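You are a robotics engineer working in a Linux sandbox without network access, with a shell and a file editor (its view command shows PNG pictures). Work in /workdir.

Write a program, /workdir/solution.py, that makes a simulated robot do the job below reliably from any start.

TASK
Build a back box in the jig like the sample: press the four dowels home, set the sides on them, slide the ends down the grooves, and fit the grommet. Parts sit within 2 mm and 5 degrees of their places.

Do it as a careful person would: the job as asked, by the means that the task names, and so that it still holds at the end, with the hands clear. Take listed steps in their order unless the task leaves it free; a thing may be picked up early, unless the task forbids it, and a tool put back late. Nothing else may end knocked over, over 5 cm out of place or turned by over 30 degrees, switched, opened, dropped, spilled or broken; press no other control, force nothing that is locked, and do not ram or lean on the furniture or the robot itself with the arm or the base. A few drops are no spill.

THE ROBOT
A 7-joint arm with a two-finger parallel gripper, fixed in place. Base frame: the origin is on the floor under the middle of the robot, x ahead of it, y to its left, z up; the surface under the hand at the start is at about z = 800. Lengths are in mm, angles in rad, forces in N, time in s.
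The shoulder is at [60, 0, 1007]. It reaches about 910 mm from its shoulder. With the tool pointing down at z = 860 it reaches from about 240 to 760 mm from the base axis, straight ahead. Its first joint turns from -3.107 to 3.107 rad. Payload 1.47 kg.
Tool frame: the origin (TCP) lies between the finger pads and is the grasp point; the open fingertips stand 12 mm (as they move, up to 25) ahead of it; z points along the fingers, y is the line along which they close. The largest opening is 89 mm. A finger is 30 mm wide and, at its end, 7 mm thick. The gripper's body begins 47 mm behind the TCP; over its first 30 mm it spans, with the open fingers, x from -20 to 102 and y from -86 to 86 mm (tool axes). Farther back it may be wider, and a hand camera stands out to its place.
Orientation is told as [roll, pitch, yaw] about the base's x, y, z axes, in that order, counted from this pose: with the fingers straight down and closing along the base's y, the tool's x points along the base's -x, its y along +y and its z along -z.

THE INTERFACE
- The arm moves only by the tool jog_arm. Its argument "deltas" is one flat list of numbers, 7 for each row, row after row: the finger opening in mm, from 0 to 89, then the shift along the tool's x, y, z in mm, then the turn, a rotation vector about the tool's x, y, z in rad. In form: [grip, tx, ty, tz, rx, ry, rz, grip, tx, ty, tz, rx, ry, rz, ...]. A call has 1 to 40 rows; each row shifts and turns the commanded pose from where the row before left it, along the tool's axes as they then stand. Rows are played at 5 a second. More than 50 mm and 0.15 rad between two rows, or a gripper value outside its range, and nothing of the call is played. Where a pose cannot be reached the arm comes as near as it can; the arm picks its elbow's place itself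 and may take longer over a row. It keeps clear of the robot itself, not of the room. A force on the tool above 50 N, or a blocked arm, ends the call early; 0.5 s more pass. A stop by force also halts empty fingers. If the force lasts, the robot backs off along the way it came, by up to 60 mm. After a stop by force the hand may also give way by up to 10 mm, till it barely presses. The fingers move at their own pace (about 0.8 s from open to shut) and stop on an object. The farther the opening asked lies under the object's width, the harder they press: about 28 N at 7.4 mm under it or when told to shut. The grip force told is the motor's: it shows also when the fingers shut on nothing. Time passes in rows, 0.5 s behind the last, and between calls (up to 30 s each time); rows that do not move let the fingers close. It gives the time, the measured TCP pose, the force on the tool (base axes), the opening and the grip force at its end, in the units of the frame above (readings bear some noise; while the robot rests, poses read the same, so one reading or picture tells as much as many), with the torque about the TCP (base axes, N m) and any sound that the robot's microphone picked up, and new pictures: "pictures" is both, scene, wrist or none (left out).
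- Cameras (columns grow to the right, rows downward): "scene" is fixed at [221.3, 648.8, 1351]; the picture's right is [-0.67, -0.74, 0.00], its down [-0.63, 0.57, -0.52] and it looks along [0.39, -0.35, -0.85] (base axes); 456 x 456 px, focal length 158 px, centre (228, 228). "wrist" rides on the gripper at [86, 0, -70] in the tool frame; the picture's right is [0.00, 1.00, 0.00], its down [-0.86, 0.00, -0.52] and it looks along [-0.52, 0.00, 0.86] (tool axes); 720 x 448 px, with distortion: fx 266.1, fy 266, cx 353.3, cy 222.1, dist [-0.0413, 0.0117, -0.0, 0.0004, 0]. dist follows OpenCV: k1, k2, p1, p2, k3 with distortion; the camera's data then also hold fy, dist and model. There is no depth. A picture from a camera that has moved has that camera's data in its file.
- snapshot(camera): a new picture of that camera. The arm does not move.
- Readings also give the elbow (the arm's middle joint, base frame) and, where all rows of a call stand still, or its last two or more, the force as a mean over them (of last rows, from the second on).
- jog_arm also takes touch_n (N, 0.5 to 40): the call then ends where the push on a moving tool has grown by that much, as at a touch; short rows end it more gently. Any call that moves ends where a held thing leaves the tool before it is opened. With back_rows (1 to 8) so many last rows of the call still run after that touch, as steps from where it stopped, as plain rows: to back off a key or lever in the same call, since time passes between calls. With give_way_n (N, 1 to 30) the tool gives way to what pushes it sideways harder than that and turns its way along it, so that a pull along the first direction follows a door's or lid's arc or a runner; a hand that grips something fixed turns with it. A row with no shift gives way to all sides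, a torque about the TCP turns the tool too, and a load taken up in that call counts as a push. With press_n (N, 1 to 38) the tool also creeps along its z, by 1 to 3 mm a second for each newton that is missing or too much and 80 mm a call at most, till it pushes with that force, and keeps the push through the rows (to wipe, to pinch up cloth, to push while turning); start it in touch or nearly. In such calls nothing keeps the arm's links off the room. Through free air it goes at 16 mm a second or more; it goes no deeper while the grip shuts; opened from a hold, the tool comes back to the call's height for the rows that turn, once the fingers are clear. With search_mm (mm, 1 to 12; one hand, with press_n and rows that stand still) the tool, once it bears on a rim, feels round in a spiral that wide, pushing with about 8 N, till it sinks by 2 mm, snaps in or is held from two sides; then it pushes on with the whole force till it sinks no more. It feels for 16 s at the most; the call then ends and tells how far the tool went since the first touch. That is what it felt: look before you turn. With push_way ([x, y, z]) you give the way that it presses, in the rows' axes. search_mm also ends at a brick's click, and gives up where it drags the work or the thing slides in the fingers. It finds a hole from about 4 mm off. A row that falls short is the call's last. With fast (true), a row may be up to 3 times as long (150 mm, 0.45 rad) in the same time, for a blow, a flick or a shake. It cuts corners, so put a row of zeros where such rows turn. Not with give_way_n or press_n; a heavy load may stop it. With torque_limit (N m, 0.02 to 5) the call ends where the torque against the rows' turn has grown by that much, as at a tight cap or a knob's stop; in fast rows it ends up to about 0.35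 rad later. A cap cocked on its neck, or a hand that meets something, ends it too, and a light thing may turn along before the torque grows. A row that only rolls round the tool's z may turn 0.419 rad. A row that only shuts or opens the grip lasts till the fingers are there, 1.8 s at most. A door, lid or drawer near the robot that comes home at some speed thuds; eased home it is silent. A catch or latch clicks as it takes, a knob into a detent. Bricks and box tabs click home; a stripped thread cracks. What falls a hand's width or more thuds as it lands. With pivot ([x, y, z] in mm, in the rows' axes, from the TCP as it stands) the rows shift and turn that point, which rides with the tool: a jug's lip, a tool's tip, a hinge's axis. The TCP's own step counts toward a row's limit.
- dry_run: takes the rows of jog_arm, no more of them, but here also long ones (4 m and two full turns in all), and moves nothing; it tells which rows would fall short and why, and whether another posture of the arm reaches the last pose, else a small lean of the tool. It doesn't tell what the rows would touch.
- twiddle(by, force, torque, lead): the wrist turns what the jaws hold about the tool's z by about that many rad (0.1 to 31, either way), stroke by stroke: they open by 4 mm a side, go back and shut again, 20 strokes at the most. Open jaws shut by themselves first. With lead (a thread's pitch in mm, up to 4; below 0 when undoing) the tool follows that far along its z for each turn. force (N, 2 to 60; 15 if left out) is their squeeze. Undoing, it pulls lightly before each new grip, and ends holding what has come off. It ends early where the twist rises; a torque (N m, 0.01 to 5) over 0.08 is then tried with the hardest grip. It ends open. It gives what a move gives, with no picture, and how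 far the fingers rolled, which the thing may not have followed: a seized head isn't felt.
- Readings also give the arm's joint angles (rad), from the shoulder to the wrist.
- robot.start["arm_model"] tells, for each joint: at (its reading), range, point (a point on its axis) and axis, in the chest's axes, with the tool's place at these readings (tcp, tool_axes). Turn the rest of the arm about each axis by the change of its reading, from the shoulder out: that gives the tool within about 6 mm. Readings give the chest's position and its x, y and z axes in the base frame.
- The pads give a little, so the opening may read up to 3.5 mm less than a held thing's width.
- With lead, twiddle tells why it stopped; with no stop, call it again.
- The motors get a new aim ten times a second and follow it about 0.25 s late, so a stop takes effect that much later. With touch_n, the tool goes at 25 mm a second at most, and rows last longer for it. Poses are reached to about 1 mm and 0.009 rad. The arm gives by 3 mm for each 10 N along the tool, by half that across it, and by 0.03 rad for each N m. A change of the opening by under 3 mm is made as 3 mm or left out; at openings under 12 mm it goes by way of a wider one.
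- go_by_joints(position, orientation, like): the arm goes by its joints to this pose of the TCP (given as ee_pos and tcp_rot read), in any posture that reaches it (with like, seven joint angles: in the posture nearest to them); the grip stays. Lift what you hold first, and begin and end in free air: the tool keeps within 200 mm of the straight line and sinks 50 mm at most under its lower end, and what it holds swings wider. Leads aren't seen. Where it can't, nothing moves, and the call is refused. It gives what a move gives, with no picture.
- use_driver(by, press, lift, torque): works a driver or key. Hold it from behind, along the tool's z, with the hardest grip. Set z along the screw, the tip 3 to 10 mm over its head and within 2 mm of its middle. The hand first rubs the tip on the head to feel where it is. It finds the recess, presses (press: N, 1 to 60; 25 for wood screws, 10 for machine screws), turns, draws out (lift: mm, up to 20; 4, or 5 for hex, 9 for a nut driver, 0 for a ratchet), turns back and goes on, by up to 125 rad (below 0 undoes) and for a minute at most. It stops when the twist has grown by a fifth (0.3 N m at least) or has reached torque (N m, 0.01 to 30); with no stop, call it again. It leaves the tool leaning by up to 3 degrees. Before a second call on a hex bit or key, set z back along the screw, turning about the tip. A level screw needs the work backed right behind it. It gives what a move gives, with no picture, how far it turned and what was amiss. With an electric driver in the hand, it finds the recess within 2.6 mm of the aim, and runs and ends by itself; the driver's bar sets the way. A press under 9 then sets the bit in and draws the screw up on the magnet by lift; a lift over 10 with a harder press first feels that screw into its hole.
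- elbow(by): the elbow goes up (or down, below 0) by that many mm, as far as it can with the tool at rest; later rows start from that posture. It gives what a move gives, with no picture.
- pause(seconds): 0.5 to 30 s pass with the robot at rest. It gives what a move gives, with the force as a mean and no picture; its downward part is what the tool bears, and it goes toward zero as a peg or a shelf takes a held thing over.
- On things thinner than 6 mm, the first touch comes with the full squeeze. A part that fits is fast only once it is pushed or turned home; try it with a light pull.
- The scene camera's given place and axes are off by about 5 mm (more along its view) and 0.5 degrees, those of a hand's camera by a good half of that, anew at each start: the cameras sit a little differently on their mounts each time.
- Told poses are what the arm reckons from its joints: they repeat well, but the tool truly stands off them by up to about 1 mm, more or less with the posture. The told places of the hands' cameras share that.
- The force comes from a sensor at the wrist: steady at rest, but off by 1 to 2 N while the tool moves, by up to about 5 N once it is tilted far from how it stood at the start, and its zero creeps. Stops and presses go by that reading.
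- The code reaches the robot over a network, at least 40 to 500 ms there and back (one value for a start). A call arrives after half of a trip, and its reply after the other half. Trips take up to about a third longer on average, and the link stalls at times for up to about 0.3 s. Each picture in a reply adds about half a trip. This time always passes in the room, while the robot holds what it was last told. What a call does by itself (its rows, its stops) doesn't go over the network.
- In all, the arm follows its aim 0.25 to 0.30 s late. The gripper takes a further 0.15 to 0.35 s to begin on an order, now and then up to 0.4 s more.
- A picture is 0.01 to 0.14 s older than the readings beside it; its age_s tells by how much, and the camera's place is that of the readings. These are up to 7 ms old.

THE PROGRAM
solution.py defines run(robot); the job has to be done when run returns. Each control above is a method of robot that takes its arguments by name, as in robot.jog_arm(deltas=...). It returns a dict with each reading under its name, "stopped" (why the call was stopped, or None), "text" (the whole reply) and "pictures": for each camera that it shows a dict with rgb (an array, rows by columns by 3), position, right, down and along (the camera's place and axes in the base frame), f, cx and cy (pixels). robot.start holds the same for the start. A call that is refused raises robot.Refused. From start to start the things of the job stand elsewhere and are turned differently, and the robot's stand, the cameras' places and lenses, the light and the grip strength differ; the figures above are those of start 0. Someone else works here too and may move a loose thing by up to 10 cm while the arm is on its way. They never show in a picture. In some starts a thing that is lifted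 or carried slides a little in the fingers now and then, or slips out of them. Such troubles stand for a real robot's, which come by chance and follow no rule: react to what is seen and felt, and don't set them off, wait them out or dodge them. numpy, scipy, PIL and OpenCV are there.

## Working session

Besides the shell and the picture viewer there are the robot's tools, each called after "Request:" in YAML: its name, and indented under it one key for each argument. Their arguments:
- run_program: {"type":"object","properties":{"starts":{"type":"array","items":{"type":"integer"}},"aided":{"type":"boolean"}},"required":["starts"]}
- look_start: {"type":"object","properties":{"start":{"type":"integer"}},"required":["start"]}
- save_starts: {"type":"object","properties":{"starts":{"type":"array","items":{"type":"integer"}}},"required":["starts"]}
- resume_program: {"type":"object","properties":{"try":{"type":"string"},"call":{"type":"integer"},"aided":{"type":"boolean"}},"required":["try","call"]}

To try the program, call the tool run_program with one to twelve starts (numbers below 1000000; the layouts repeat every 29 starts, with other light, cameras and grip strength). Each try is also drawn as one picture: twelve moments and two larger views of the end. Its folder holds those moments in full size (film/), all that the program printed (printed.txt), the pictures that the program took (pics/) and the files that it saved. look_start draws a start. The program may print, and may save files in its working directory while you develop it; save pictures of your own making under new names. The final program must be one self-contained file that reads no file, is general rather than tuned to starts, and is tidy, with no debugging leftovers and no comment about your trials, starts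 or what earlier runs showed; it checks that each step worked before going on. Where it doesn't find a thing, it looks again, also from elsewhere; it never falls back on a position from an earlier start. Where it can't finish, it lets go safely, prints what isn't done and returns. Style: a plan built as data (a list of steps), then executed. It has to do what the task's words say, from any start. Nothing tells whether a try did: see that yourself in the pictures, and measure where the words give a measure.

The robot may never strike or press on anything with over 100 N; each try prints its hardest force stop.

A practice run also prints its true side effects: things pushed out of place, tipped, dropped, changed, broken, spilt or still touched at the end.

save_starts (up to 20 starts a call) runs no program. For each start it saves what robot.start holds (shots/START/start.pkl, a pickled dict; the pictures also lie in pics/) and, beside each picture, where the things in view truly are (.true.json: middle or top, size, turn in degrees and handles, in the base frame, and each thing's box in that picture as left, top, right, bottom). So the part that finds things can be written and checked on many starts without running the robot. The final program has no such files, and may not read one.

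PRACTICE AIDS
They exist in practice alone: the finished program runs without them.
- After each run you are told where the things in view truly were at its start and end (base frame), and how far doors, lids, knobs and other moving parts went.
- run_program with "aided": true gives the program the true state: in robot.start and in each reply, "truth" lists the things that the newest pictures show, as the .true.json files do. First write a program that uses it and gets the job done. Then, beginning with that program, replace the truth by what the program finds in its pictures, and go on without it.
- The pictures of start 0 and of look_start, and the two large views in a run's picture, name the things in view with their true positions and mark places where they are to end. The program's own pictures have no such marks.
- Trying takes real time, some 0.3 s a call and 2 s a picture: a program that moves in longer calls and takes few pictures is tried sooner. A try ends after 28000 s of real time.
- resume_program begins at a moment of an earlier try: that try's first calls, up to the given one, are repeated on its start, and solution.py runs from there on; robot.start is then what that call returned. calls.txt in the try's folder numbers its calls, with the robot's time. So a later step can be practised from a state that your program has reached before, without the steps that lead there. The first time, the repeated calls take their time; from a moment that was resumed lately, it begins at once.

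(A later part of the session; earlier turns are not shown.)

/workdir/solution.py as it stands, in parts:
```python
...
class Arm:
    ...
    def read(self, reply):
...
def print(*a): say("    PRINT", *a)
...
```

```bash
cd /workdir && cat src/f_job.py
```

```text
# ---------------------------------------------------------------- the job

def spiral(along, across, pitch):
    """Level offsets, a pitch apart, that fill an ellipse ring by ring."""
    rings = round(along / pitch)
    grid = pitch * np.array([(i + j % 2 / 2, 0.87 * j, 0) for i, j in product(range(-rings, rings + 1), repeat=2)])
    ring = np.ceil(rings * np.hypot(grid[:, 0] / along, grid[:, 1] / across) - 0.2)
    return grid[np.lexsort((np.arctan2(grid[:, 1], grid[:, 0]), ring))][:np.sum(ring <= rings)]


class Job(Bench):
    """Picks the parts up, stands fallen ones up again, and fits them."""

    # ---- choosing a grip

    def places(self, part, back=None):
        """The poses in which the part sits right in the box."""
        yaws = (0,) if part.shape in (SIDE, DOWEL) else (0, np.pi)
        return [(back or self.back) * part.place * Pose(yaw=yaw) for yaw in yaws]

    def tool_for(self, part, pose, grip, headroom):
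        """The tool pose for the part at that pose, rolled about the part's foot if out of reach, and the roll."""
        return self.arm.within_reach(pose * grip, pose(0, 0, part.shape.low[2]), headroom, pose.R[:, 0])

    def fitting_grips(self, part):
        """Tool poses on an upright part, rated by how well the arm reaches them both there and in the box."""
        arm, foot = self.arm, part.at(0, 0, part.shape.low[2])
        offsets = (0, -20, 20, -45, 45) if part.shape is SIDE else (0, -7, 7, -12, 12)
        for heading, lean, offset in product((0, np.pi), np.arange(-0.32, 0.5, 0.04), offsets):
            grip = arm.tips_at((offset, 0, part.pinch), heading, lean)
            cost = min(arm.strain(*self.tool_for(part, place, grip, part.entry + 20)) for place in self.places(part))
            cost += abs(lean) + 3 * lean ** 2 + 2 * abs(offset) / part.size[0]
            for slant in (0,) if part.store else (0, -0.14, 0.14):
                tool, roll = self.tool_for(part, part.at.turned(slant * part.at.R[:, 0], foot), grip, 60)
                yield cost + arm.strain(tool, (roll + abs(slant)) / 3), tool

    def lifting_grips(self, part):
        """Tool poses from above on a part that lies any way up; the jaws turn it square to them as they shut."""
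        arm, things = self.arm, self.things(part)
        thickness = part.size @ np.abs(nearest_axis(part.at, UP))
        depth = max(1.5 - thickness / 2, thickness / 2 - 25)
        frames = level_frames(part.at) + [Pose(part.at.p, yaw=self.back.yaw + k * np.pi / 8) for k in range(16)]
        for frame, offset in product(frames, (0, -7, 7, -13, 13, -19, 19, -35, 35, -60, 60)):
            length, width, _ = (part.across(axis) for axis in frame.R.T)
            if width < 87 and abs(offset) < length / 2 + 17:
                tool, tipped = arm.within_reach(frame * arm.tips_at((offset, 0, depth), 0, 0, width), frame.p, 60)
                tool = tool.moved(UP * max(0, overlap(tool(hand_points(clear_of(width))), things, 1.5) + 1))
                short = frame.inv(tool(np.clip(-offset, -12, 12), 0, fingertip(width)))[2] - depth
                askew = np.arccos(np.abs(frame.R[:, 1] @ part.at.R).max().clip(max=1))
                yield (arm.strain(tool, tipped / 10) + width / 50 + abs(offset) / 20 + 4 * askew
                       + 12 * max(short, 0) / min(thickness, 20)), tool

    def tipping_grip(self, part, pose):
        """A slanted grip on the fallen part at that pose, and the axes that it has once it is tipped forward."""
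        up = nearest_axis(pose, UP)
        forward = X if up[2] or (up[1] and part.shape is SIDE) else -UP
        axes = np.array([forward, np.cross(up, forward), up])
        _, width, height = np.abs(axes) @ part.size
        corner = self.arm.tips_at((-4, 0, max(1.5 - height / 2, -15)), 0, 1.13 if height < 100 else ACROSS, width)
        return Pose(R=axes.T) * corner * Pose(15 * X), turn(ACROSS * Y) @ axes

    def best_grip(self, part, grips, more=()):
        """The cost and tool pose of the best grip that leaves the fingers room."""
        best, things = (np.inf, None), [*self.things(part), *more]
        for cost, tool in sorted(grips(part), key=lambda grip: grip[0]):
            if cost > best[0]:
                break
            points = tool(hand_points(clear_of(part.across(tool.R[:, 1]))))
            cost += sum(np.clip(overlap(points, things, margin) + 1, 0, 3) for margin in (-2, 0, 2))
            best = min(best, (cost, tool), key=lambda grip: grip[0])
        note("grip", fmt(best[1] * Pose(self.arm.tips), part.at), best[0])  #dev
        return best

    # ---- picking up and putting down

    def way_out(self, part, tool):
        """How far the tool has to rise from that pose for the fingers to clear the part's top."""
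        return part.at(part.shape.points)[:, 2].max() - tool(hand_points(self.arm.opening))[:, 2].min()

    def pick(self, part, grips, close_in=False):
        """Takes the part by the best grip. With close_in, fingers that go down beside it then feel their way to it."""
        arm = self.arm
        for _ in range(3):
            cost, tool = self.best_grip(part, grips)
            if cost > 25:
                raise Trouble(f"the fingers can't get at the {part.name}")
            arm.opening = clear_of(part.across(tool.R[:, 1]))
            above = max(self.way_out(part, tool), overlap(tool(hand_points(arm.opening)), self.things(part), 3)) + 20
            self.go(tool.moved(above * UP), look=True)
            pose, likeness = self.match(part, [arm.view], part.at, 3)
            if likeness < (0.45 if part.handled else 0.58):
                raise Trouble(f"the {part.name} is not where it was")
            tool, part.at = pose * part.at.inv * tool, pose
            if np.abs(arm.aim.gap_to(tool.moved(above * UP)) * [1, 1, 1, 50, 50, 50]).max() < 6:
                break
        views = [arm.view]
        arm.settle(tool.moved((above - 12) * UP), arm.tips, tries=0)
        arm.tare()
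        aside = tool.inv(part.at.p)[0]
        if close_in and 15 < abs(aside) < 25 and not arm.move(tool.moved(3 * UP), step=2, touch=2):
            arm.move(arm.aim.moved((aside - np.clip(aside, -10, 10)) * tool.R[:, 0] * [1, 1, 0]), step=1, touch=2)
            tool = Pose((*arm.aim.p[:2], tool.p[2]), tool.R)
        thin = part.across(UP) < 10  # the fingertips have to go right down beside it
        touched = arm.rise(tool.p[2] - arm.aim.p[2] - 3 * thin, step=2 if thin else 4, touch=2)
        if arm.pose.p[2] > tool.p[2] + 4:
            raise Trouble(f"the fingers met something on their way round the {part.name}")
        if not touched:
            arm.settle(tool, arm.tips, within=0.7, tries=1)
        arm.move(look=True)
        part.at, _ = self.match(part, views + [arm.view], part.at, 1.5)
        self.in_work, part.handled = part, True
        arm.grip(0)
        part.misses += (part.at.p,) * (arm.width < 2)
        held = arm.pose.inv * part.at
        pinched = held.R[:, np.argmin(np.abs(part.size - arm.width) - 3 * np.abs(held.R[1]))]
        self.held = held.turned(swing(pinched, Y), arm.tips)
        self.held.p[1] = arm.tips[1]
        self.check_hold(part)
        if np.linalg.norm(arm.load[:2]) > 1.5:
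            arm.bear(arm.pose, 0, arm.tips)
        arm.rise(12, step=4)

    def held_width(self, part):
        return part.size @ np.abs(nearest_axis(self.held, Y))

    def holds(self, part):
        return self.held and abs(self.arm.width - self.held_width(part)) < 2.5

    def check_hold(self, part):
        if not self.holds(part):
            raise Trouble(f"the {part.name} is not in the fingers")

    def let_go(self, part, pose):
        opening, part.at, self.held = clear_of(self.held_width(part)), pose, None
        self.arm.grip(opening)
        self.arm.rise(self.way_out(part, self.arm.pose) + 10, step=8)

    def free_spot(self, part, axes, grips, more):
        """A pose of the part on the table, with those axes but for its yaw, that has room and reach for the grips."""
        arm, options, things = self.arm, [], [*self.things(part), (CARTONS, self.back), *more]
        stand = Pose((0, 0, TABLE + part.size @ np.abs(axes[2]) / 2), axes)
        hands = [grip(hand_points(clear_of(part.size @ np.abs(grip.R[:, 1])))) for grip in grips]
        points = np.vstack([part.shape.points, *hands])
        for x, y, yaw in product(range(-320, 281, 20), range(-135, 76, 20), np.arange(24) * np.pi / 12):
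            pose = self.back * Pose((x, y, 0), yaw=yaw) * stand
            tools = [pose * grip for grip in grips]
            if all(arm.reaches(tool.moved((stand.p[2] + 80) * UP)) for tool in tools):
                options.append((sum(map(arm.strain, tools)) + np.linalg.norm(pose.p - arm.pose.p) / 1000 + y / 500, pose))
        for margin, (_, pose) in product((20, 8), sorted(options, key=lambda option: option[0])):
            if (TABLE_TOP.holds(self.back.inv(pose(part.shape.corners))).all()
                    and self.back.inv(pose(points))[:, 0].max() < 420 and overlap(pose(points), things[1:], margin) < -4):
                note("spot", fmt(pose), _, [round(arm.bearing(pose * g), 1) for g in grips])  #dev
                return pose
        raise Trouble(f"there is no room to put the {part.name} down")

    def set_down(self, part, axes=None, more=()):
        """Puts the part on a free spot of the table, with those axes or else the same way up as it is held."""
        arm, pose = self.arm, self.arm.pose * self.held
        axes = level_frames(pose)[0].R.T @ pose.R if axes is None else axes
        next_grip = [] if axes[2, 2] > 0.5 else [self.tipping_grip(part, Pose(R=axes))[0]]
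        pose = self.free_spot(part, axes, [self.held.inv] + next_grip, more)
        self.go(pose.moved(20 * UP) * self.held.inv, part)
        arm.tare()
        arm.rise(-26, step=1.5, touch=1.5)
        arm.move(look=True)  #dev
        self.let_go(part, pose)

    def draw_near(self, part):
        """Hooks the fingertips behind a part that lies too far out to be gripped, and draws it toward the robot."""
        arm, outward = self.arm, self.arm.outward(part.at.p)
        frame = min(level_frames(part.at), key=lambda frame: abs(wrap(frame.yaw - outward)))
        point = frame(part.across(frame.R[:, 0]) / 2 + 20, 0, -part.across(UP) / 2)
        tool = min((arm.tips_at(point, frame.yaw + side * ACROSS) for side in (-1, 1)), key=arm.strain)
        arm.opening = 0
        self.go(arm.within_reach(tool, point, 40)[0].moved(40 * UP))
        arm.rise(-42, step=2, touch=2)
        arm.rise(1)
        arm.move(arm.aim.moved(-80 * frame.R[:, 0] * [1, 1, 0]), step=3, touch=3)
        part.at = part.at.moved((arm.pose(arm.tips) - point + 12 * frame.R[:, 0]) * [1, 1, 0])
        arm.move(arm.aim.moved(8 * frame.R[:, 0] + 8 * UP), arm.aim.moved(8 * frame.R[:, 0] + 40 * UP), step=6)

    def upend(self, part):
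        """Gives a fallen part a quarter turn toward upright, or else does what is needed first to get at it."""
        grip, axes = self.tipping_grip(part, part.at)
        arm, tool = self.arm, part.at * grip
        hand = tool(hand_points(clear_of(part.across(tool.R[:, 1]))))
        if (np.abs(part.at.R[2]).max() > 0.999 and overlap(hand, self.things(part)[1:], 4) < -1
                and arm.strain(tool) < 4 and arm.reaches(tool.moved(55 * UP))):
            self.pick(part, lambda _: [(0, part.at * grip)])
            return self.set_down(part, axes)
        if self.best_grip(part, self.lifting_grips)[0] > 6:
            for other in self.parts.values():
                loose = other is not part and not other.store and not other.done and other.upright
                if loose and overlap(part.at(part.shape.points), [(other.shape, other.at)], 35) > 0:
                    return self.persist(Job.move_aside, other.name)
            if not arm.reaches(arm.tips_at(part.at.p + 60 * UP, 0)):
                return self.draw_near(part)
        self.pick(part, self.lifting_grips, close_in=True)
        return self.set_down(part)

    def recover(self, part):
        """Gets clear after a trouble, finds the part again and has it stand upright."""
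        arm = self.arm
        if not self.holds(part):
            if self.held:
                pose, self.held = arm.pose * self.held, None
                part.at = pose.moved(UP * overlap(pose(part.shape.points), self.things(part)[:1], 0))
            arm.grip(max(arm.opening, clear_of(arm.width * (arm.opening == 0))))
        with suppress(Trouble):
            arm.rise(25, step=5)
        if self.held:
            self.set_down(part)
        for _ in range(7):
            self.search(part)
            if part.upright:
                return
            self.upend(part)
        raise Trouble(f"the {part.name} does not stay upright")

    # ---- fitting

    def regard(self, part):
        """Measures how the part sits in the fingers, where it may have slid on the way."""
        views, before, spin = [self.arm.view], self.arm.pose * self.held, 1 / part.size[0]
        same, kept = fit(views, part.shape, before, (0, 1, 0, 0, 0, spin))
        lower, share = max((fit(views, part.shape, before.moved(-drop * UP), (8, 0.6, 3, 0, 0.15, spin))
                            for drop in (0, 4, 8, 12, 16)), key=lambda found: found[1])
        shift = np.linalg.norm(lower(part.shape.points) - same(part.shape.points), axis=1).max()
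        slid = share > kept + 0.15 and shift > 3
        note("in hand", fmt(same, before), kept, "SLID" if slid else "slid", fmt(lower, before), share)  #dev
        self.held = self.arm.pose.inv * (lower if slid else same)

    def bring(self, part):
        """Carries the part over its seat and measures both. Returns the tool pose that would put it home."""
        arm = self.arm

        def goal(back):
            entries = [self.tool_for(part, place.moved(part.entry * UP), self.held.inv, 10)
                       for place in self.places(part, back)]
            tool, roll = min(entries, key=lambda entry: arm.strain(*entry))
            return tool.moved(-part.entry * UP), roll

        dev_drop(part)  #dev
        self.go(goal(self.back)[0].moved((part.entry + 16) * UP), part, look=True)
        self.check_hold(part)
        if part.shape is not DOWEL:
            self.regard(part)
        members = [(BACK, Pose())] + [(other.shape, other.place) for other in self.parts.values() if other.done]
        back, share = fit([arm.view], Group(members, part.place.p, 110), self.back, (1.5, 1.5, 0, 0, 0, 0),
                          [(part.shape, arm.pose * self.held)])
        note("seat", fmt(back), share)  #dev
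        arm.tare()
        return goal(back if share > 0.6 else self.back)

    def stand_in_hole(self, part, goal):
        """Sets a dowel in the mouth of its hole, where it gives under a push as it would not on the rim."""
        arm, foot = self.arm, self.held(0, 0, part.shape.low[2])
        if arm.move(goal.moved((part.entry + 3) * UP), step=3, touch=1.5):
            goal = goal.moved((arm.pose.p[2] - goal.p[2] - part.entry) * UP)  # it has slid down in the fingers
            arm.rise(3)
        for offset in spiral(5.4, 2.4, 1.8):
            spot = goal.moved(self.back.R @ part.place.R @ offset)
            arm.settle(spot.moved((part.entry + 3) * UP), foot)
            if not arm.rise(-12, step=1, touch=1.5):
                raise Trouble(f"the {part.name} met nothing")
            plumb, heights = arm.pose, [arm.pose.p[2]]
            for force in (4, 10):
                spot = arm.press(spot, force, foot)
                heights.append(arm.pose.p[2])
            note("sunk", -np.diff(heights), "depth", -self.back.inv(arm.pose(foot))[2], "offset", (arm.pose(foot) - goal(foot)) @ self.back.R)  #dev
            gave = arm.snapped or (heights[0] - heights[2] > 0.8 and heights[1] - heights[2] > 0.4)
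            arm.ease(spot, foot)
            if gave:
                arm.settle(arm.aim.moved((plumb(foot) - arm.aim(foot)) * [1, 1, 0]), foot, tries=3)
                return
            arm.rise(heights[0] - heights[2] + 3)
        raise Trouble(f"the {part.name} did not find its hole")

    def slide_in(self, part, goal, enough):
        """Lowers the part until it is within enough of its place, feeling round wherever it is caught."""
        arm, foot = self.arm, self.held(0, 0, part.shape.low[2])
        arm.settle(goal.moved((part.entry + 3) * UP), foot)
        for _ in range(4):
            arm.rise(goal.p[2] - 6 - arm.aim.p[2], step=2, touch=1.5)
            if arm.pose.p[2] < goal.p[2] + enough:
                note("height", arm.pose.p[2] - goal.p[2], "offset", (arm.pose(foot) - goal(foot)) @ self.back.R)  #dev
                return
            arm.bear(Pose(arm.pose.p, goal.R), 3, foot)
            middle = arm.aim
            for offset in spiral(3.2, 1.6, 0.8):
                arm.move(middle.moved(self.back.R @ part.place.R @ offset))
                if arm.load[2] < 1.2:
                    break
            else:
                break
        raise Trouble(f"the {part.name} did not find its way in")

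    def insert(self, part):
        arm = self.arm
        goal, roll = self.bring(part)
        if part.shape is DOWEL:
            self.stand_in_hole(part, goal)
        elif part.shape is SIDE and roll > 0.015:
            # At the end of its reach the arm holds a side aslant; it slides down once it is eased upright.
            self.slide_in(part, goal, part.entry - 1.2)
            arm.move(look=True)  #dev
            slant = (arm.pose * self.held).R[:, 2] * [1, 1, 0]
            arm.grip(part.size[1] + 4)
            arm.move(arm.aim.moved(-36 * slant), step=1)
            arm.move(look=True)  #dev
        else:
            self.slide_in(part, goal, 9)
        self.let_go(part, arm.pose * self.held)

    def feel_top(self, part, tool):
        """Lowers the shut fingertips onto the part. Returns how much too high it stands."""
        arm = self.arm
        arm.settle(tool.moved((arm.aim.p[2] - tool.p[2]) * UP), arm.tips, within=0.6, tries=1)
        arm.tare()
        if not arm.rise(tool.p[2] - 4 - arm.aim.p[2], step=1.5, touch=1.5):
            raise Trouble(f"the {part.name} is not on its seat")
        note("proud", arm.pose.p[2] - tool.p[2])  #dev
        return arm.pose.p[2] - tool.p[2]

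    def drive_dowel(self, spot):
        """Pushes a dowel down until it snaps home. It leans like a strut, so the push keeps its top over its foot."""
        arm, lean = self.arm, spot.R[:, 2] * [1, 1, 0]
        way = UP - min(np.linalg.norm(lean), 0.09) * unit(lean)  # leaning fingertips bear on the dowel's rim
        goal, shift = spot, 0.0
        sways = [1.5 * self.back.R @ sway for sway in (Y, X, -Y, -X)]
        for _ in range(16):
            arm.bear(goal, min(max(arm.load[2], 0) + 5, 33), arm.tips, way)
            tilt = (arm.load[:3] - arm.load[2] * way) / max(arm.load[2], 12)
            if arm.snapped or arm.pose.p[2] < spot.p[2] or np.linalg.norm(tilt) > 0.17 or not sways:
                break
            shift = np.clip(shift - 8 * tilt @ unit(lean), -1.5, 1.5) * (np.linalg.norm(lean) > 0.06)
            goal = spot.moved(shift * unit(lean) + (sways.pop(0) if arm.load[2] > 30 else 0))
        return goal

    def press_home(self, part):
        """Presses on the part's top with the shut fingertips, and feels that it then stands at its height."""
        arm = self.arm
        top = self.back(part.place(-25 * (part.shape is NOTCHED_END), 0, part.shape.high[2]))
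        heading = self.ahead + ACROSS * (part.shape is GROMMET)
        tool, lean = arm.within_reach(arm.tips_at(top, heading), top, 20)
        arm.grip(0)
        arm.travel(tool.moved(np.clip(arm.aim.p[2] - tool.p[2], 12, 24) * UP), 0)
        proud = self.feel_top(part, tool)
        for force in (10, 20):
            if proud > 10:
                break
            spot = Pose((*arm.pose.p[:2], tool.p[2] - 2), tool.R)
            try:
                spot = self.drive_dowel(spot) if part.shape is DOWEL and proud > 2 else arm.press(spot, force, arm.tips)
                arm.ease(spot, arm.tips, 12 if arm.pose.p[2] > tool.p[2] + 1 else 50)
            except Trouble:
                arm.move()
            arm.rise(max(4, proud + 2 + tool.p[2] - arm.aim.p[2]), step=6)
            proud = self.feel_top(part, tool)
            if proud < 1.3 + 6 * lean:
                arm.rise(6, step=6)
                return
        raise Trouble(f"the {part.name} stands {proud:.0f} mm too high")

    # ---- the steps of the plan

    def fit_part(self, part):
        place = self.back * part.place
        if np.linalg.norm(part.at.p - place.p) > 2:
            self.pick(part, self.fitting_grips)
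            self.insert(part)
        self.press_home(part)
        part.at, part.done = place, True

    def move_aside(self, part):
        self.pick(part, self.fitting_grips)
        self.set_down(part, more=[(WORK_AREA, self.back)])

    def bring_forward(self, part):
        """Moves a part to the front if the finished box would stand in the way of picking it up."""
        box = [(other.shape, self.back * other.place) for other in self.parts.values()]
        if self.best_grip(part, self.fitting_grips, box)[0] > self.best_grip(part, self.fitting_grips)[0] + 0.5:
            self.move_aside(part)

    def persist(self, step, name):
        """Does a step with a part, and after each trouble recovers and does it anew."""
        part = self.parts[name]
        DEV["part"] = name  #dev
        for attempt in range(8):
            if attempt == DEV.get("attempts"): return dev_skip(self, part)  #dev
            try:
                if attempt:
                    self.recover(part)
                return step(self, part)
            except Trouble as trouble:
                print(f"{name}: {trouble}")
                note("TROUBLE", trouble)  #dev
        raise Trouble(f"the {name} could not be fitted")

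    def inspect(self):
        """Looks the box over, and sees again to any part that does not seem to sit in its place."""
        self.arm.opening = 89
        views = [self.look_at(self.back(x, 0, 21), 190, self.ahead, 0.2) for x in (50, -50)]
        for part in self.parts.values():
            if part.shape is not DOWEL:
                pose, share = fit(views, part.shape, part.at, (2, 2, 2, 0.03, 0.03, 0.03), self.things(part))
                gap = part.at.gap_to(pose)
                note("final", fmt(pose, part.at), share)  #dev
                if share < 0.45 or np.linalg.norm(gap[:3]) > 2 or np.linalg.norm(gap[3:]) > np.radians(5):
                    part.done = False
                    self.persist(Job.fit_part, part.name)

    def stand_clear(self):
        """Puts down whatever is still held and takes the hand up and away from the work."""
        arm = self.arm
        with suppress(Trouble):
            if self.in_work and self.holds(self.in_work):
                arm.rise(25, step=5)
                self.set_down(self.in_work)
        with suppress(Trouble):
            arm.grip(clear_of(arm.width))
            if self.back:
                self.go(arm.tips_at(self.back(0, -130, 150), self.ahead))
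```

```bash
cd /workdir && cat src/y_run.py src/z_dev.py; cat sh.sh ed.py; ls runs | tail -15
```

```text
# ---------------------------------------------------------------- the plan

PLAN = [
    (Job.find_jig,),
    (Job.find_loose_parts,),
    (Job.persist, Job.fit_part, "dowel 1"),
    (Job.persist, Job.fit_part, "dowel 2"),
    (Job.persist, Job.fit_part, "dowel 3"),
    (Job.persist, Job.fit_part, "dowel 4"),
    (Job.persist, Job.bring_forward, "grommet"),
    (Job.persist, Job.fit_part, "far side"),
    (Job.persist, Job.fit_part, "near side"),
    (Job.persist, Job.fit_part, "plain end"),
    (Job.persist, Job.fit_part, "notched end"),
    (Job.persist, Job.fit_part, "grommet"),
    (Job.inspect,),
]


def run(robot):
    job = Job(robot)
    dev_start(job)  #dev
    try:
        for step, *details in PLAN:
            note("STEP", step.__name__, *details[1:])  #dev
            step(job, *details)
    except Trouble as trouble:
        print("Stopped:", trouble)
    finally:  #dev
        pickle.dump(DEV['log'], open('log.pkl', 'wb'))  #dev
    job.stand_clear()
    missing = [part.name for part in job.parts.values() if not part.done]
    print("Not fitted: " + ", ".join(missing) if missing else "The box is built.")

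import pickle, sys, inspect, warnings
warnings.filterwarnings("ignore", "Gimbal")
np.set_printoptions(suppress=True, linewidth=220, precision=2)
DEV = dict(n=0, log=[], ref=Pose(), quiet=False)
LOG = []
def say(*a):
    LOG.append(' '.join(map(str, a))); open('trace.txt', 'a').write(LOG[-1] + '\n')
def note(*a): say('   ', *[round(float(x), 2) if isinstance(x, (float, np.floating)) else x for x in a])
def fmt(P, ref=None):
    Q = (ref or DEV['ref']).inv * P
    return f'{Q.p.round(2)} rpy {Rotation.from_matrix(Q.R).as_euler("xyz", degrees=True).round(2)}'
def trace(arm):
    DEV['n'] += 1; r = DEV['ref']; o = arm.reply
    who = '<'.join(f.function for f in inspect.stack(0)[2:4])
    DEV['log'].append(dict({k: v for k, v in o.items() if k not in ('pictures', 'truth')}, aim=(arm.aim.p, arm.aim.R), load=arm.load, who=who, mount=arm.mount, pic=arm.view is not None, ref=(r.p, r.R), opening=arm.opening, truth=o.get('truth') if arm.view else None, job=snapshot()))
    R = r.R.T @ arm.pose.R
    f1 = lambda v, n=1: '[' + ' '.join(f'{x:.{n}f}' for x in v) + ']'
    say(DEV['n'], who[:22], f1(r.inv(arm.pose.p)), 'a' + f1((arm.aim.p - arm.pose.p) @ r.R), 'z' + f1(np.degrees(R[:2, 2])), 'h%.1f' % np.degrees(np.arctan2(R[0, 1], -R[1, 1])),
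          'F' + f1(arm.load[:3] @ r.R), 'T' + f1(arm.load[3:] @ r.R, 2), 'w', o['width'], (o.get('stopped') or '').replace('stopped in row', 'STOP').replace('the force on the tool', 'F')[:44], o.get('heard') or '', 'PIC' if arm.view else '')
def truth(arm, name):
    T = arm.reply.get('truth') or []
    if isinstance(T, dict): T = T['things']
    return [Pose(t['centre'], yaw=np.radians(t['yaw'])) for t in T if t['name'] == name]
def snapshot():
    j = DEV.get('job'); P = lambda p: p and (p.p.tolist(), p.R.tolist())
    return j and dict(part=DEV.get('part'), held=P(j.held), plywood=None if j.plywood is None else j.plywood.tolist(), tips=j.arm.tips.tolist(), parts={n: (P(p.at), p.done) for n, p in j.parts.items()})
TRUE_NAMES={'dowel':'wooden dowel','side':'grooved side','plain end':'plain end','notched end':'notched end','grommet':'cable grommet'}
def true(job, part):
    T = job.arm.reply.get('truth') or []
    if isinstance(T, dict): T = T['things']
    T = [t for t in T if t['name'] == [b for a, b in TRUE_NAMES.items() if a in part.name][0]]
    if not T: return ''
    t = min(T, key=lambda t: np.linalg.norm(t['centre'] - part.at.p))
    return f"true {((t['centre'] - part.at.p) @ job.back.R).round()} yaw {wrap(t['yaw'] - np.degrees(job.back.yaw), 360):.0f} tilt {t['tilt']}"
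def print(*a): say("    PRINT", *a)
def dev_start(job):
    DEV['job'] = job; DEV['rng'] = np.random.default_rng(int(job.arm.view.rgb.sum()))
    DEV['todrop'] = DROPS(DEV['rng']); DEV['attempts'] = ATTEMPTS
def dev_drop(part):
    if part.name in DEV.get('todrop', ()): DEV['todrop'].remove(part.name); DEV['drop'] = True
def dev_let_fall(arm, rows):
    DEV['drop'] = False; k = int(DEV['rng'].uniform(0.1, 0.9) * min(len(rows) - 3, 35))
    rows = [[r[0] if i < k else arm.width + 3.5, *r[1:]] for i, r in enumerate(rows[:k + 5])]
    arm.read(arm.robot.jog_arm(deltas=[float(v) for r in rows for v in r]))
    for r in rows: arm.aim = arm.aim.nudged(np.array(r[1:], float))
    trace(arm); raise Trouble('drop')
def dev_skip(job, part):
    job.arm.grip(clear_of(job.arm.width)); job.arm.rise(40); job.held = None; note('SKIP')
DROPS = lambda rng: [f'dowel {rng.integers(1, 3)}', f'dowel {rng.integers(3, 5)}', ('far side', 'near side')[rng.integers(2)], ('plain end', 'notched end')[rng.integers(2)], 'grommet']
ATTEMPTS = None
STRESSDROPS = lambda rng: [f'dowel {rng.integers(1, 5)}', ('far side', 'near side')[rng.integers(2)], ('plain end', 'notched end')[rng.integers(2)], 'grommet']
DROPS = lambda rng: []
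show () 
{ 
    awk -v a=$2 -v b=$3 '{ if ($1+0>0) n=$1+0 } n>=a&&n<=b' runs/$1/trace.txt | cut -c1-150 | sed -E 's/ h[-0-9.]+ / /; s/<[a-z_]*//'
}
notes () { awk '{ if ($1+0>0) n=$1+0; else print n, $0 }' runs/$1/trace.txt | sed -E 's/ +/ /g; s/\[ /[/g; s/ \]/]/g; s/rpy \[-?0\. -?0\. /yaw[/g; s/([0-9]\.[0-9])[0-9]([] ])/\1\2/g;' | grep -E "${2:-.}"; }
def sub(f,a,b,n=1):
    f='src/'+f; s=open(f).read(); assert s.count(a)>=1,(f,a); open(f,'w').write(s.replace(a,b) if n==0 else s.replace(a,b,n))
def between(f,a,b,new):
    f='src/'+f; s=open(f).read(); i=s.index(a); j=s.index(b,i); open(f,'w').write(s[:i]+new+s[j:])
020_start45
020_start50
020_start51
021_start38
021_start62
021_start63
021_start65
021_start66
021_start71
021_start73
021_start75
021_start76
021_start77
021_start81
021_start82
```

```bash
cd /workdir && . ./sh.sh; show 021_start75 178 192; echo ------; show 021_start82 132 146; echo -----; show 021_start82 170 180
```

```text
178 settle [-0.5 43.1 71.5] a[0.2 0.4 -0.1] z[-0.4 2.7] F[-0.2 0.1 0.2] T[-0.01 0.01 0.00] w 0.0   
179 rise [-0.6 43.2 67.3] a[0.3 0.3 0.0] z[-0.4 2.7] F[0.3 -0.3 0.6] T[-0.00 0.04 0.01] w 0.0 STOP 6: F changed by as much as was asked
    proud 0.37
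180 rise [-0.5 43.0 73.3] a[0.3 0.5 0.0] z[-0.4 2.7] F[0.0 -0.1 -0.2] T[0.01 -0.01 0.00] w 0.0   
    STEP persist near side
    grip [ 0.  0. -3.] rpy [180.   0.   0.] 0.12
181 travel [-256.6 -68.7 70.9] a[0.1 0.6 0.1] z[0.0 0.1] F[0.3 -0.1 -0.1] T[0.00 0.01 0.01] w 22.0   PIC
    match near side [-256.58  -67.81    5.  ] rpy [ 0.    0.   78.02] 0.98 1.0
182 settle [-256.9 -68.6 58.8] a[0.1 0.9 0.2] z[0.0 0.1] F[0.2 0.2 -0.0] T[-0.03 0.01 0.02] w 22.0   
183 rise [-256.9 -68.4 26.9] a[0.0 0.6 0.1] z[0.0 0.1] F[0.0 -0.2 0.0] T[0.04 0.02 0.00] w 22.0   
184 pick [-256.9 -68.5 27.0] a[0.1 0.7 -0.0] z[0.0 0.1] F[0.1 -0.2 -0.0] T[0.03 0.01 0.00] w 22.0   PIC
    match near side [-256.39  -68.02    5.  ] rpy [ 0.    0.   77.94] 0.9 0.96
185 grip [-257.0 -68.4 27.0] a[0.1 0.7 -0.0] z[0.0 0.1] F[0.1 -0.2 -0.0] T[0.04 0.03 0.00] w 12.2   
186 rise [-256.7 -68.4 38.5] a[-0.1 0.6 0.5] z[0.0 0.1] F[-0.1 -0.1 -0.8] T[0.01 -0.02 -0.01] w 12.2   
187 travel [-257.1 -68.6 78.3] a[0.0 0.0 0.0] z[0.0 0.1] F[-0.0 -0.2 -0.5] T[0.02 -0.01 -0.01] w 0.0 STOP 4: the held thing left the tool; th
    PRINT near side: stopped in row 4: the held thing left the tool; the commanded pose is now the measured one
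    TROUBLE stopped in row 4: the held thing left the tool; the commanded pose is now the measured one
188 grip [-257.0 -68.5 78.5] a[-0.1 -0.1 -0.2] z[0.0 0.1] F[-0.0 -0.3 -0.1] T[0.06 -0.00 -0.02] w 9.9   
189 rise [-257.1 -68.3 103.2] a[-0.0 -0.3 0.1] z[0.0 0.1] F[-0.1 -0.2 -0.2] T[0.04 0.00 0.00] w 9.9   
190 travel [-267.4 -73.6 154.2] a[-0.3 -0.1 -0.6] z[-1.5 2.3] F[0.1 -0.1 -0.2] T[0.03 -0.01 -0.01] w 88.5   PIC
191 travel [-234.7 -106.4 148.1] a[-0.2 -0.1 -0.7] z[-11.1 19.4] F[0.4 -0.4 -0.8] T[0.10 0.09 -0.03] w 88.5   PIC
192 travel [-246.2 -60.8 153.9] a[-0.1 -0.7 -0.3] z[-1.5 2.5] F[0.2 -0.2 -0.1] T[0.04 0.03 0.00] w 88.5   PIC
    match near side [-253.92  -71.48    4.9 ] rpy [-0.33  0.04 73.63] 0.8 1.0
    match near side [-254.09  -71.39    4.96] rpy [ 0.15  0.18 73.58] 0.78 1.0
    match near side [-256.33  -78.83    4.89] rpy [ 0.49  0.19 73.66] 0.69 1.0
    match near side [-251.49  -63.68    4.76] rpy [-0.45  0.55 73.5 ] 0.7 0.99
    match near side [-258.61  -86.52    5.46] rpy [ 0.3   0.14 73.72] 0.63 1.0
    match near side [-254.08  -71.42    4.97] rpy [ 0.1   0.16 73.58] 0.8 1.0
    match near side [-372.01 -162.99    7.06] rpy [-19.95   0.18  -0.52] 0.48 0.05
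    match near side [-253.25  -68.07    6.12] rpy [ 0.49 -0.48 73.57] 0.57 1.0
    match near side [-254.14  -71.45    5.3 ] rpy [ 0.16  0.68 73.55] 0.78 1.0
    match near side [-251.76  -63.46    5.47] rpy [ 0.3  -0.36 73.43] 0.67 0.98
    match near side [-258.73  -86.45    5.84] rpy [ 0.53  0.91 73.64] 0.61 1.0
    match near side [-249.61  -55.9     5.71] rpy [ 0.2  -0.14 73.41] 0.37 0.97
    match near side [-369.27 -151.13   26.56] rpy [-12.19   0.05  -0.15] 0.49 0.07
    match near side [-227.66  -67.7    -7.04] rpy [106.78   3.42  79.78] 0.39 0.16
    match near side [-218.95  -30.74  -14.68] rpy [-99.24   1.29 -99.59] 0.46 0.21
    match near side [-350.    -78.76  -14.6 ] rpy [ 70.96  -0.07 -34.71] 0.4 0.02
    match near side [-412.33  -34.09   -9.18] rpy [-91.99  -1.06 145.05] 0.45 0.0
    match near side [-355.    -76.87  -16.86] rpy [ 74.53   0.43 -35.05] 0.36 0.0
    match near side [-145.55  119.8   -10.13] rpy [ 98.05   1.93 128.19] 0.45 0.05
    match near side [-354.3   -72.15   -0.46] rpy [ 80.71   0.71 -34.7 ] 0.42 0.01
    match near side [-347.64  -76.72   -0.98] rpy [ 81.06   0.07 -34.45] 0.42 0.04
    match near side [-233.68  -65.     -0.44] rpy [100.31   1.2   82.99] 0.39 0.31
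    match near side [-342.03  -80.98   -3.02] rpy [ 73.98  -3.77 -34.81] 0.35 0.11
    match near side [-223.35  -42.49    9.78] rpy [103.61   0.54  81.04] 0.4 0.1
    match near side [-389.5   -48.87    8.36] rpy [-105.76   -3.07  143.38] 0.34 0.0
    match near side [-254.06  -71.42    4.94] rpy [ 0.05  0.15 73.6 ] 0.8 1.0
    match near side [-256.96  -69.69    4.3 ] rpy [156.22   0.16  73.59] 0.31 0.9
    match near side [-257.19  -70.45    4.35] rpy [ 9.34  0.09 73.64] 0.57 0.92
    match near side [-254.09  -71.39    4.95] rpy [ 0.18  0.19 73.58] 0.8 1.0
    match near side [-258.26  -70.04    4.19] rpy [159.22   0.19  73.6 ] 0.29 0.87
    match near side [-257.23  -70.31    4.38] rpy [ 9.58  0.   73.69] 0.56 0.92
    match near side [-254.07  -71.41    4.92] rpy [ 0.11  0.17 73.59] 0.78 1.0
    match near side [-257.07  -69.85    4.44] rpy [156.24   0.22  73.55] 0.31 0.9
    match near side [-257.19  -70.46    4.41] rpy [ 9.29  0.03 73.67] 0.59 0.92
    match near side [-254.09  -71.39    4.94] rpy [ 0.16  0.18 73.59] 0.79 1.0
    match near side [-256.19  -70.75    4.4 ] rpy [ 6.51  0.03 73.66] 0.62 0.98
    match near side [-246.54  -73.47    7.68] rpy [-22.79  -0.2   73.82] 0.5 0.63
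    match near side [-254.06  -71.43    4.91] rpy [ 0.01  0.15 73.6 ] 0.81 1.0
    match near side [-256.94  -69.64    4.33] rpy [156.22   0.18  73.58] 0.31 0.9
    match near side [-257.18  -70.44    4.37] rpy [ 9.32  0.06 73.65] 0.59 0.92
    match near side [-254.1   -71.41    4.95] rpy [ 0.15  0.19 73.58] 0.79 1.0
    match near side [-257.01  -69.72    4.41] rpy [156.23   0.21  73.56] 0.31 0.9
    match near side [-257.23  -70.31    4.45] rpy [ 9.57  0.07 73.71] 0.57 0.92
    match near side [-254.09  -71.4     4.92] rpy [ 0.16  0.21 73.58] 0.79 1.0
    match near side [-257.11  -70.04    4.41] rpy [  23.66   -0.18 -106.45] 0.55 0.84
    match near side [-257.25  -70.35    4.42] rpy [ 9.56  0.03 73.7 ] 0.58 0.92
    match near side [-254.08  -71.39    5.  ] rpy [ 0.11  0.17 73.58] 0.79 1.0
    match near side [-256.19  -70.7     4.39] rpy [ 6.62  0.08 73.66] 0.6 0.97
    match near side [-258.24  -74.5     3.91] rpy [156.03  -0.09  73.69] 0.49 0.9
------
132 rise [-62.2 -42.9 52.2] a[0.2 -0.0 0.2] z[-0.4 0.4] F[-0.1 -0.1 -0.0] T[-0.04 -0.03 -0.01] w 0.0   
133 settle [-62.3 -43.6 52.0] a[-0.2 -0.4 0.4] z[0.2 0.0] F[-0.1 -0.0 -0.0] T[-0.04 0.01 -0.01] w 0.0   
134 rise [-62.8 -43.4 43.0] a[0.4 -0.6 0.0] z[0.1 0.0] F[0.0 0.2 0.7] T[-0.05 -0.01 0.01] w 0.0 STOP 8: F changed by as much as was ask
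    proud 0.03
135 rise [-62.8 -43.6 49.0] a[0.3 -0.4 0.0] z[0.2 0.0] F[-0.0 -0.0 -0.0] T[0.01 0.02 0.00] w 0.0   
    STEP persist dowel 4
    grip [0. 0. 2.] rpy [180.   0.   0.] 0.08
136 travel [14.5 -124.5 59.2] a[0.1 -0.5 -0.2] z[0.2 0.0] F[0.3 0.0 -0.1] T[0.01 -0.01 0.01] w 15.9   PIC
    match dowel 4 [  14.83 -124.84    1.  ] rpy [ 0.  0. 90.] 0.74 1.0
137 settle [13.8 -124.4 47.3] a[0.5 -0.4 -0.3] z[0.1 0.0] F[0.1 0.2 0.0] T[0.01 -0.01 0.01] w 15.9   
138 rise [14.5 -124.6 27.3] a[-0.2 -0.3 0.7] z[0.1 -0.1] F[-0.1 -0.2 0.2] T[-0.01 -0.02 0.00] w 15.9   
139 pick [14.7 -124.4 27.6] a[-0.3 -0.4 0.4] z[0.2 0.0] F[-0.1 0.0 0.1] T[-0.01 -0.01 0.00] w 15.9   PIC
    match dowel 4 [  15.01 -124.89    1.  ] rpy [ 0.  0. 90.] 0.76 1.0
140 grip [14.7 -124.4 27.6] a[-0.3 -0.4 0.4] z[0.2 0.0] F[-0.1 0.0 0.1] T[-0.02 -0.01 -0.01] w 6.0   
141 rise [14.6 -124.5 40.3] a[-0.2 -0.3 -0.3] z[0.2 0.0] F[-0.1 -0.1 -0.0] T[-0.04 0.03 -0.01] w 6.0   
142 travel [37.2 -84.2 58.1] a[0.0 0.0 0.0] z[0.1 0.0] F[-0.4 -0.3 0.2] T[0.01 -0.06 -0.01] w 0.0 STOP 8: the held thing left the tool; the c
    PRINT dowel 4: stopped in row 8: the held thing left the tool; the commanded pose is now the measured one
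    TROUBLE stopped in row 8: the held thing left the tool; the commanded pose is now the measured one
143 grip [37.0 -84.3 58.0] a[0.2 0.1 0.1] z[0.2 0.0] F[-0.1 -0.1 0.0] T[0.01 -0.01 -0.01] w 9.9   
144 rise [37.7 -84.3 83.3] a[-0.5 0.1 -0.2] z[0.2 0.0] F[-0.1 -0.3 -0.0] T[-0.01 0.02 -0.01] w 9.9   
145 travel [38.3 -87.9 105.7] a[0.1 -0.1 0.1] z[0.0 0.0] F[-0.1 -0.3 -0.0] T[-0.01 -0.01 -0.01] w 88.5   PIC
146 travel [13.4 -109.2 100.6] a[-0.1 0.4 -0.3] z[11.7 11.6] F[0.1 0.2 0.1] T[-0.10 0.00 -0.01] w 88.5   PIC
-----
170 travel [95.9 -124.0 45.8] a[0.1 -0.2 -0.0] z[0.0 0.0] F[-0.4 -0.1 0.4] T[0.01 -0.03 -0.02] w 88.5   
    ELBOW 0.97 [-1.066, 0.222, 0.974, 2.21, -0.253, 0.822, 1.234] rm can: row 1 chest position: [-0.0, 0.1, 1007.1] chest axes: [[1.0, 0.0, 0.0], [0.0
171 travel [125.5 -154.5 34.4] a[-0.2 -0.2 0.3] z[-13.6 49.9] F[0.1 0.4 0.5] T[-0.19 -0.05 0.03] w 15.9   PIC
    match dowel 4 [ 120.06 -134.31  -13.  ] rpy [74.97 90.    0.  ] 0.95 1.0
172 settle [124.9 -154.9 22.8] a[-0.0 0.9 -0.1] z[-13.2 50.2] F[-0.1 0.5 0.6] T[-0.19 -0.05 0.04] w 15.9   
173 rise [125.1 -154.0 9.0] a[-0.2 0.1 0.0] z[-13.2 50.2] F[0.2 -0.1 0.5] T[-0.03 0.02 0.04] w 15.9 STOP 8: F changed by as much as was as
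174 pick [125.0 -154.0 9.0] a[-0.1 0.0 0.0] z[-13.2 50.2] F[0.2 -0.1 0.2] T[0.00 0.01 0.04] w 15.9   PIC
    match dowel 4 [ 120.2  -134.42  -13.  ] rpy [75.25 90.    0.  ] 0.95 1.0
175 grip [125.0 -154.0 8.9] a[-0.1 0.0 0.1] z[-13.2 50.2] F[0.2 -0.0 0.0] T[-0.01 0.00 0.01] w 6.0   
176 rise [125.1 -153.9 20.7] a[-0.2 -0.1 0.3] z[-13.2 50.2] F[0.1 0.0 -0.2] T[0.03 0.01 0.02] w 6.0   
    spot [ 120. -135.   -3.] rpy [  0.   0. 165.] -0.2 [np.float64(-0.8)]
177 travel [125.9 -153.4 43.1] a[0.0 0.0 0.0] z[-6.8 48.5] F[0.1 -0.4 -0.1] T[0.04 0.01 -0.02] w 0.0 STOP 5: the held thing left the tool; th
    PRINT dowel 4: stopped in row 5: the held thing left the tool; the commanded pose is now the measured one
    TROUBLE stopped in row 5: the held thing left the tool; the commanded pose is now the measured one
178 grip [125.9 -153.1 42.9] a[0.1 -0.2 0.2] z[-6.8 48.5] F[0.2 -0.1 -0.1] T[0.01 0.01 -0.01] w 9.9   
179 rise [125.4 -152.9 68.4] a[0.6 -0.4 -0.3] z[-6.8 48.5] F[0.0 -0.1 0.0] T[0.01 0.02 -0.02] w 9.9   
180 travel [123.5 -139.4 97.4] a[0.1 0.0 -0.2] z[0.1 0.1] F[-0.1 -0.6 -0.3] T[0.21 0.08 -0.05] w 88.8   PIC
```

```bash
cd /workdir && grep -h "PRINT" runs/021_*/trace.txt | cut -c1-220; for r in runs/021_*; do echo $r $(tail -1 $r/calls.txt | cut -c1-60); done; cat runs/021_start82/printed.txt | cut -c1-300 | head -30
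```

```text
    PRINT The box is built.
    PRINT The box is built.
    PRINT The box is built.
    PRINT The box is built.
    PRINT The box is built.
    PRINT The box is built.
    PRINT The box is built.
    PRINT near side: stopped in row 4: the held thing left the tool; the commanded pose is now the measured one
    PRINT The box is built.
    PRINT The box is built.
    PRINT The box is built.
    PRINT The box is built.
    PRINT dowel 4: stopped in row 8: the held thing left the tool; the commanded pose is now the measured one
    PRINT dowel 4: stopped in row 5: the held thing left the tool; the commanded pose is now the measured one
    PRINT The box is built.
runs/021_start38 296 620.6 s jog_arm
runs/021_start62 277 658.3 s jog_arm
runs/021_start63 274 591.9 s jog_arm
runs/021_start65 278 707.7 s jog_arm
runs/021_start66 289 632.7 s jog_arm
runs/021_start71 286 641.5 s jog_arm
runs/021_start73 274 614.3 s jog_arm
runs/021_start75 292 708.6 s jog_arm
runs/021_start76 289 669.9 s jog_arm
runs/021_start77 289 633.1 s jog_arm
runs/021_start81 282 625.9 s jog_arm
runs/021_start82 363 885.4 s jog_arm
```

```bash
cd /workdir && cp -r src src_021 && cat > final.sh <<'EOF'
cat src/[a-y]_*.py | grep -v '#dev$' > solution.py && python3 -c "import solution" && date
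EOF
sh final.sh; awk 'length>120 {print NR": "length": "$0}' solution.py; python3 -m pyflakes solution.py 2>&1 | head; python3 -m pycodestyle --max-line-length=120 solution.py 2>&1 | head -20; grep -nE 'note\(|DEV|trace\(|dev_|pickle|fmt\(|truth' solution.py; python3 - <<'EOF'
import ast,re,collections
s=open('/workdir/solution.py').read()
t=ast.parse(s)
defs=set()
for n in ast.walk(t):
    if isinstance(n,(ast.FunctionDef,ast.ClassDef)): defs.add(n.name)
    if isinstance(n,ast.Name) and isinstance(n.ctx,ast.Store): defs.add(n.id)
    if isinstance(n,ast.Attribute) and isinstance(n.ctx,ast.Store): defs.add(n.attr)
    if isinstance(n,ast.alias): defs.add(n.asname or n.name)
    if isinstance(n,ast.arg): defs.add(n.arg)
loads=collections.Counter()
for n in ast.walk(t):
    if isinstance(n,ast.Name) and isinstance(n.ctx,ast.Load): loads[n.id]+=1
    if isinstance(n,ast.Attribute) and isinstance(n.ctx,ast.Load): loads[n.attr]+=1
print([d for d in defs if not loads[d]])
# per function unused locals
for f in ast.walk(t):
    if isinstance(f,ast.FunctionDef):
        st={n.id for n in ast.walk(f) if isinstance(n,ast.Name) and isinstance(n.ctx,ast.Store)}|{a.arg for a in f.args.args}
        ld={n.id for n in ast.walk(f) if isinstance(n,ast.Name) and isinstance(n.ctx,ast.Load)}
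        u=st-ld-{'_','self'}
        if u: print(f.name,u)
EOF
wc solution.py
```

```text
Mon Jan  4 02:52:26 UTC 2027
517: 122:     found = plane.best_places(layers * view.sees(plane.points)[..., None], score, count, min(3 * pitch / length, 0.12), 8)
554: 123:         places, turns = random.choice(seeds, 3000), Rotation.from_euler("xyz", random.normal(size=(3000, 3)) * (9, 0.3, 9))
561: 124:             places, turns = places[best] + 10 * steps[:, :3], turns[best] * Rotation.from_rotvec(14 * steps[:, 3:] / levers)
710: 123:                     goal = goal.moved(UP * 100 + (450 * unit(goal.p - self.shoulder) - goal.p + self.shoulder) * [1, 1, 0])
917: 125:         for aside, radius in ((0, 600), (-0.6, 600), (0.6, 600), (1.2, 500), (0.4, 450), (-0.4, 450), (-1.2, 500), (0, 520)):
930: 121:             (-90, -30, 190, 0), (-20, -25, 155, ACROSS), (-10, -10, 145, 0), (20, -25, 155, -ACROSS), (90, -30, 190, 0))]
1007: 125:         alike = [(other.shape, other.at) for other in self.parts.values() if other.paint is part.paint and other is not part]
1039: 124:             sightings = [(pose, likeness) for pose, likeness in sightings if likeness > 0.4 and self.rests(part, pose, 2.5)]
1227: 122:                 options.append((sum(map(arm.strain, tools)) + np.linalg.norm(pose.p - arm.pose.p) / 1000 + y / 500, pose))
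1230: 122:                     and self.back.inv(pose(points))[:, 0].max() < 420 and overlap(pose(points), things[1:], margin) < -4):
python3.13: No module named pyflakes
python3.13: No module named pycodestyle
['run', 'grommet', '_', '__mul__', '__call__']
find_loose_parts {'grommet'}
 1519  9378 77209 solution.py
```

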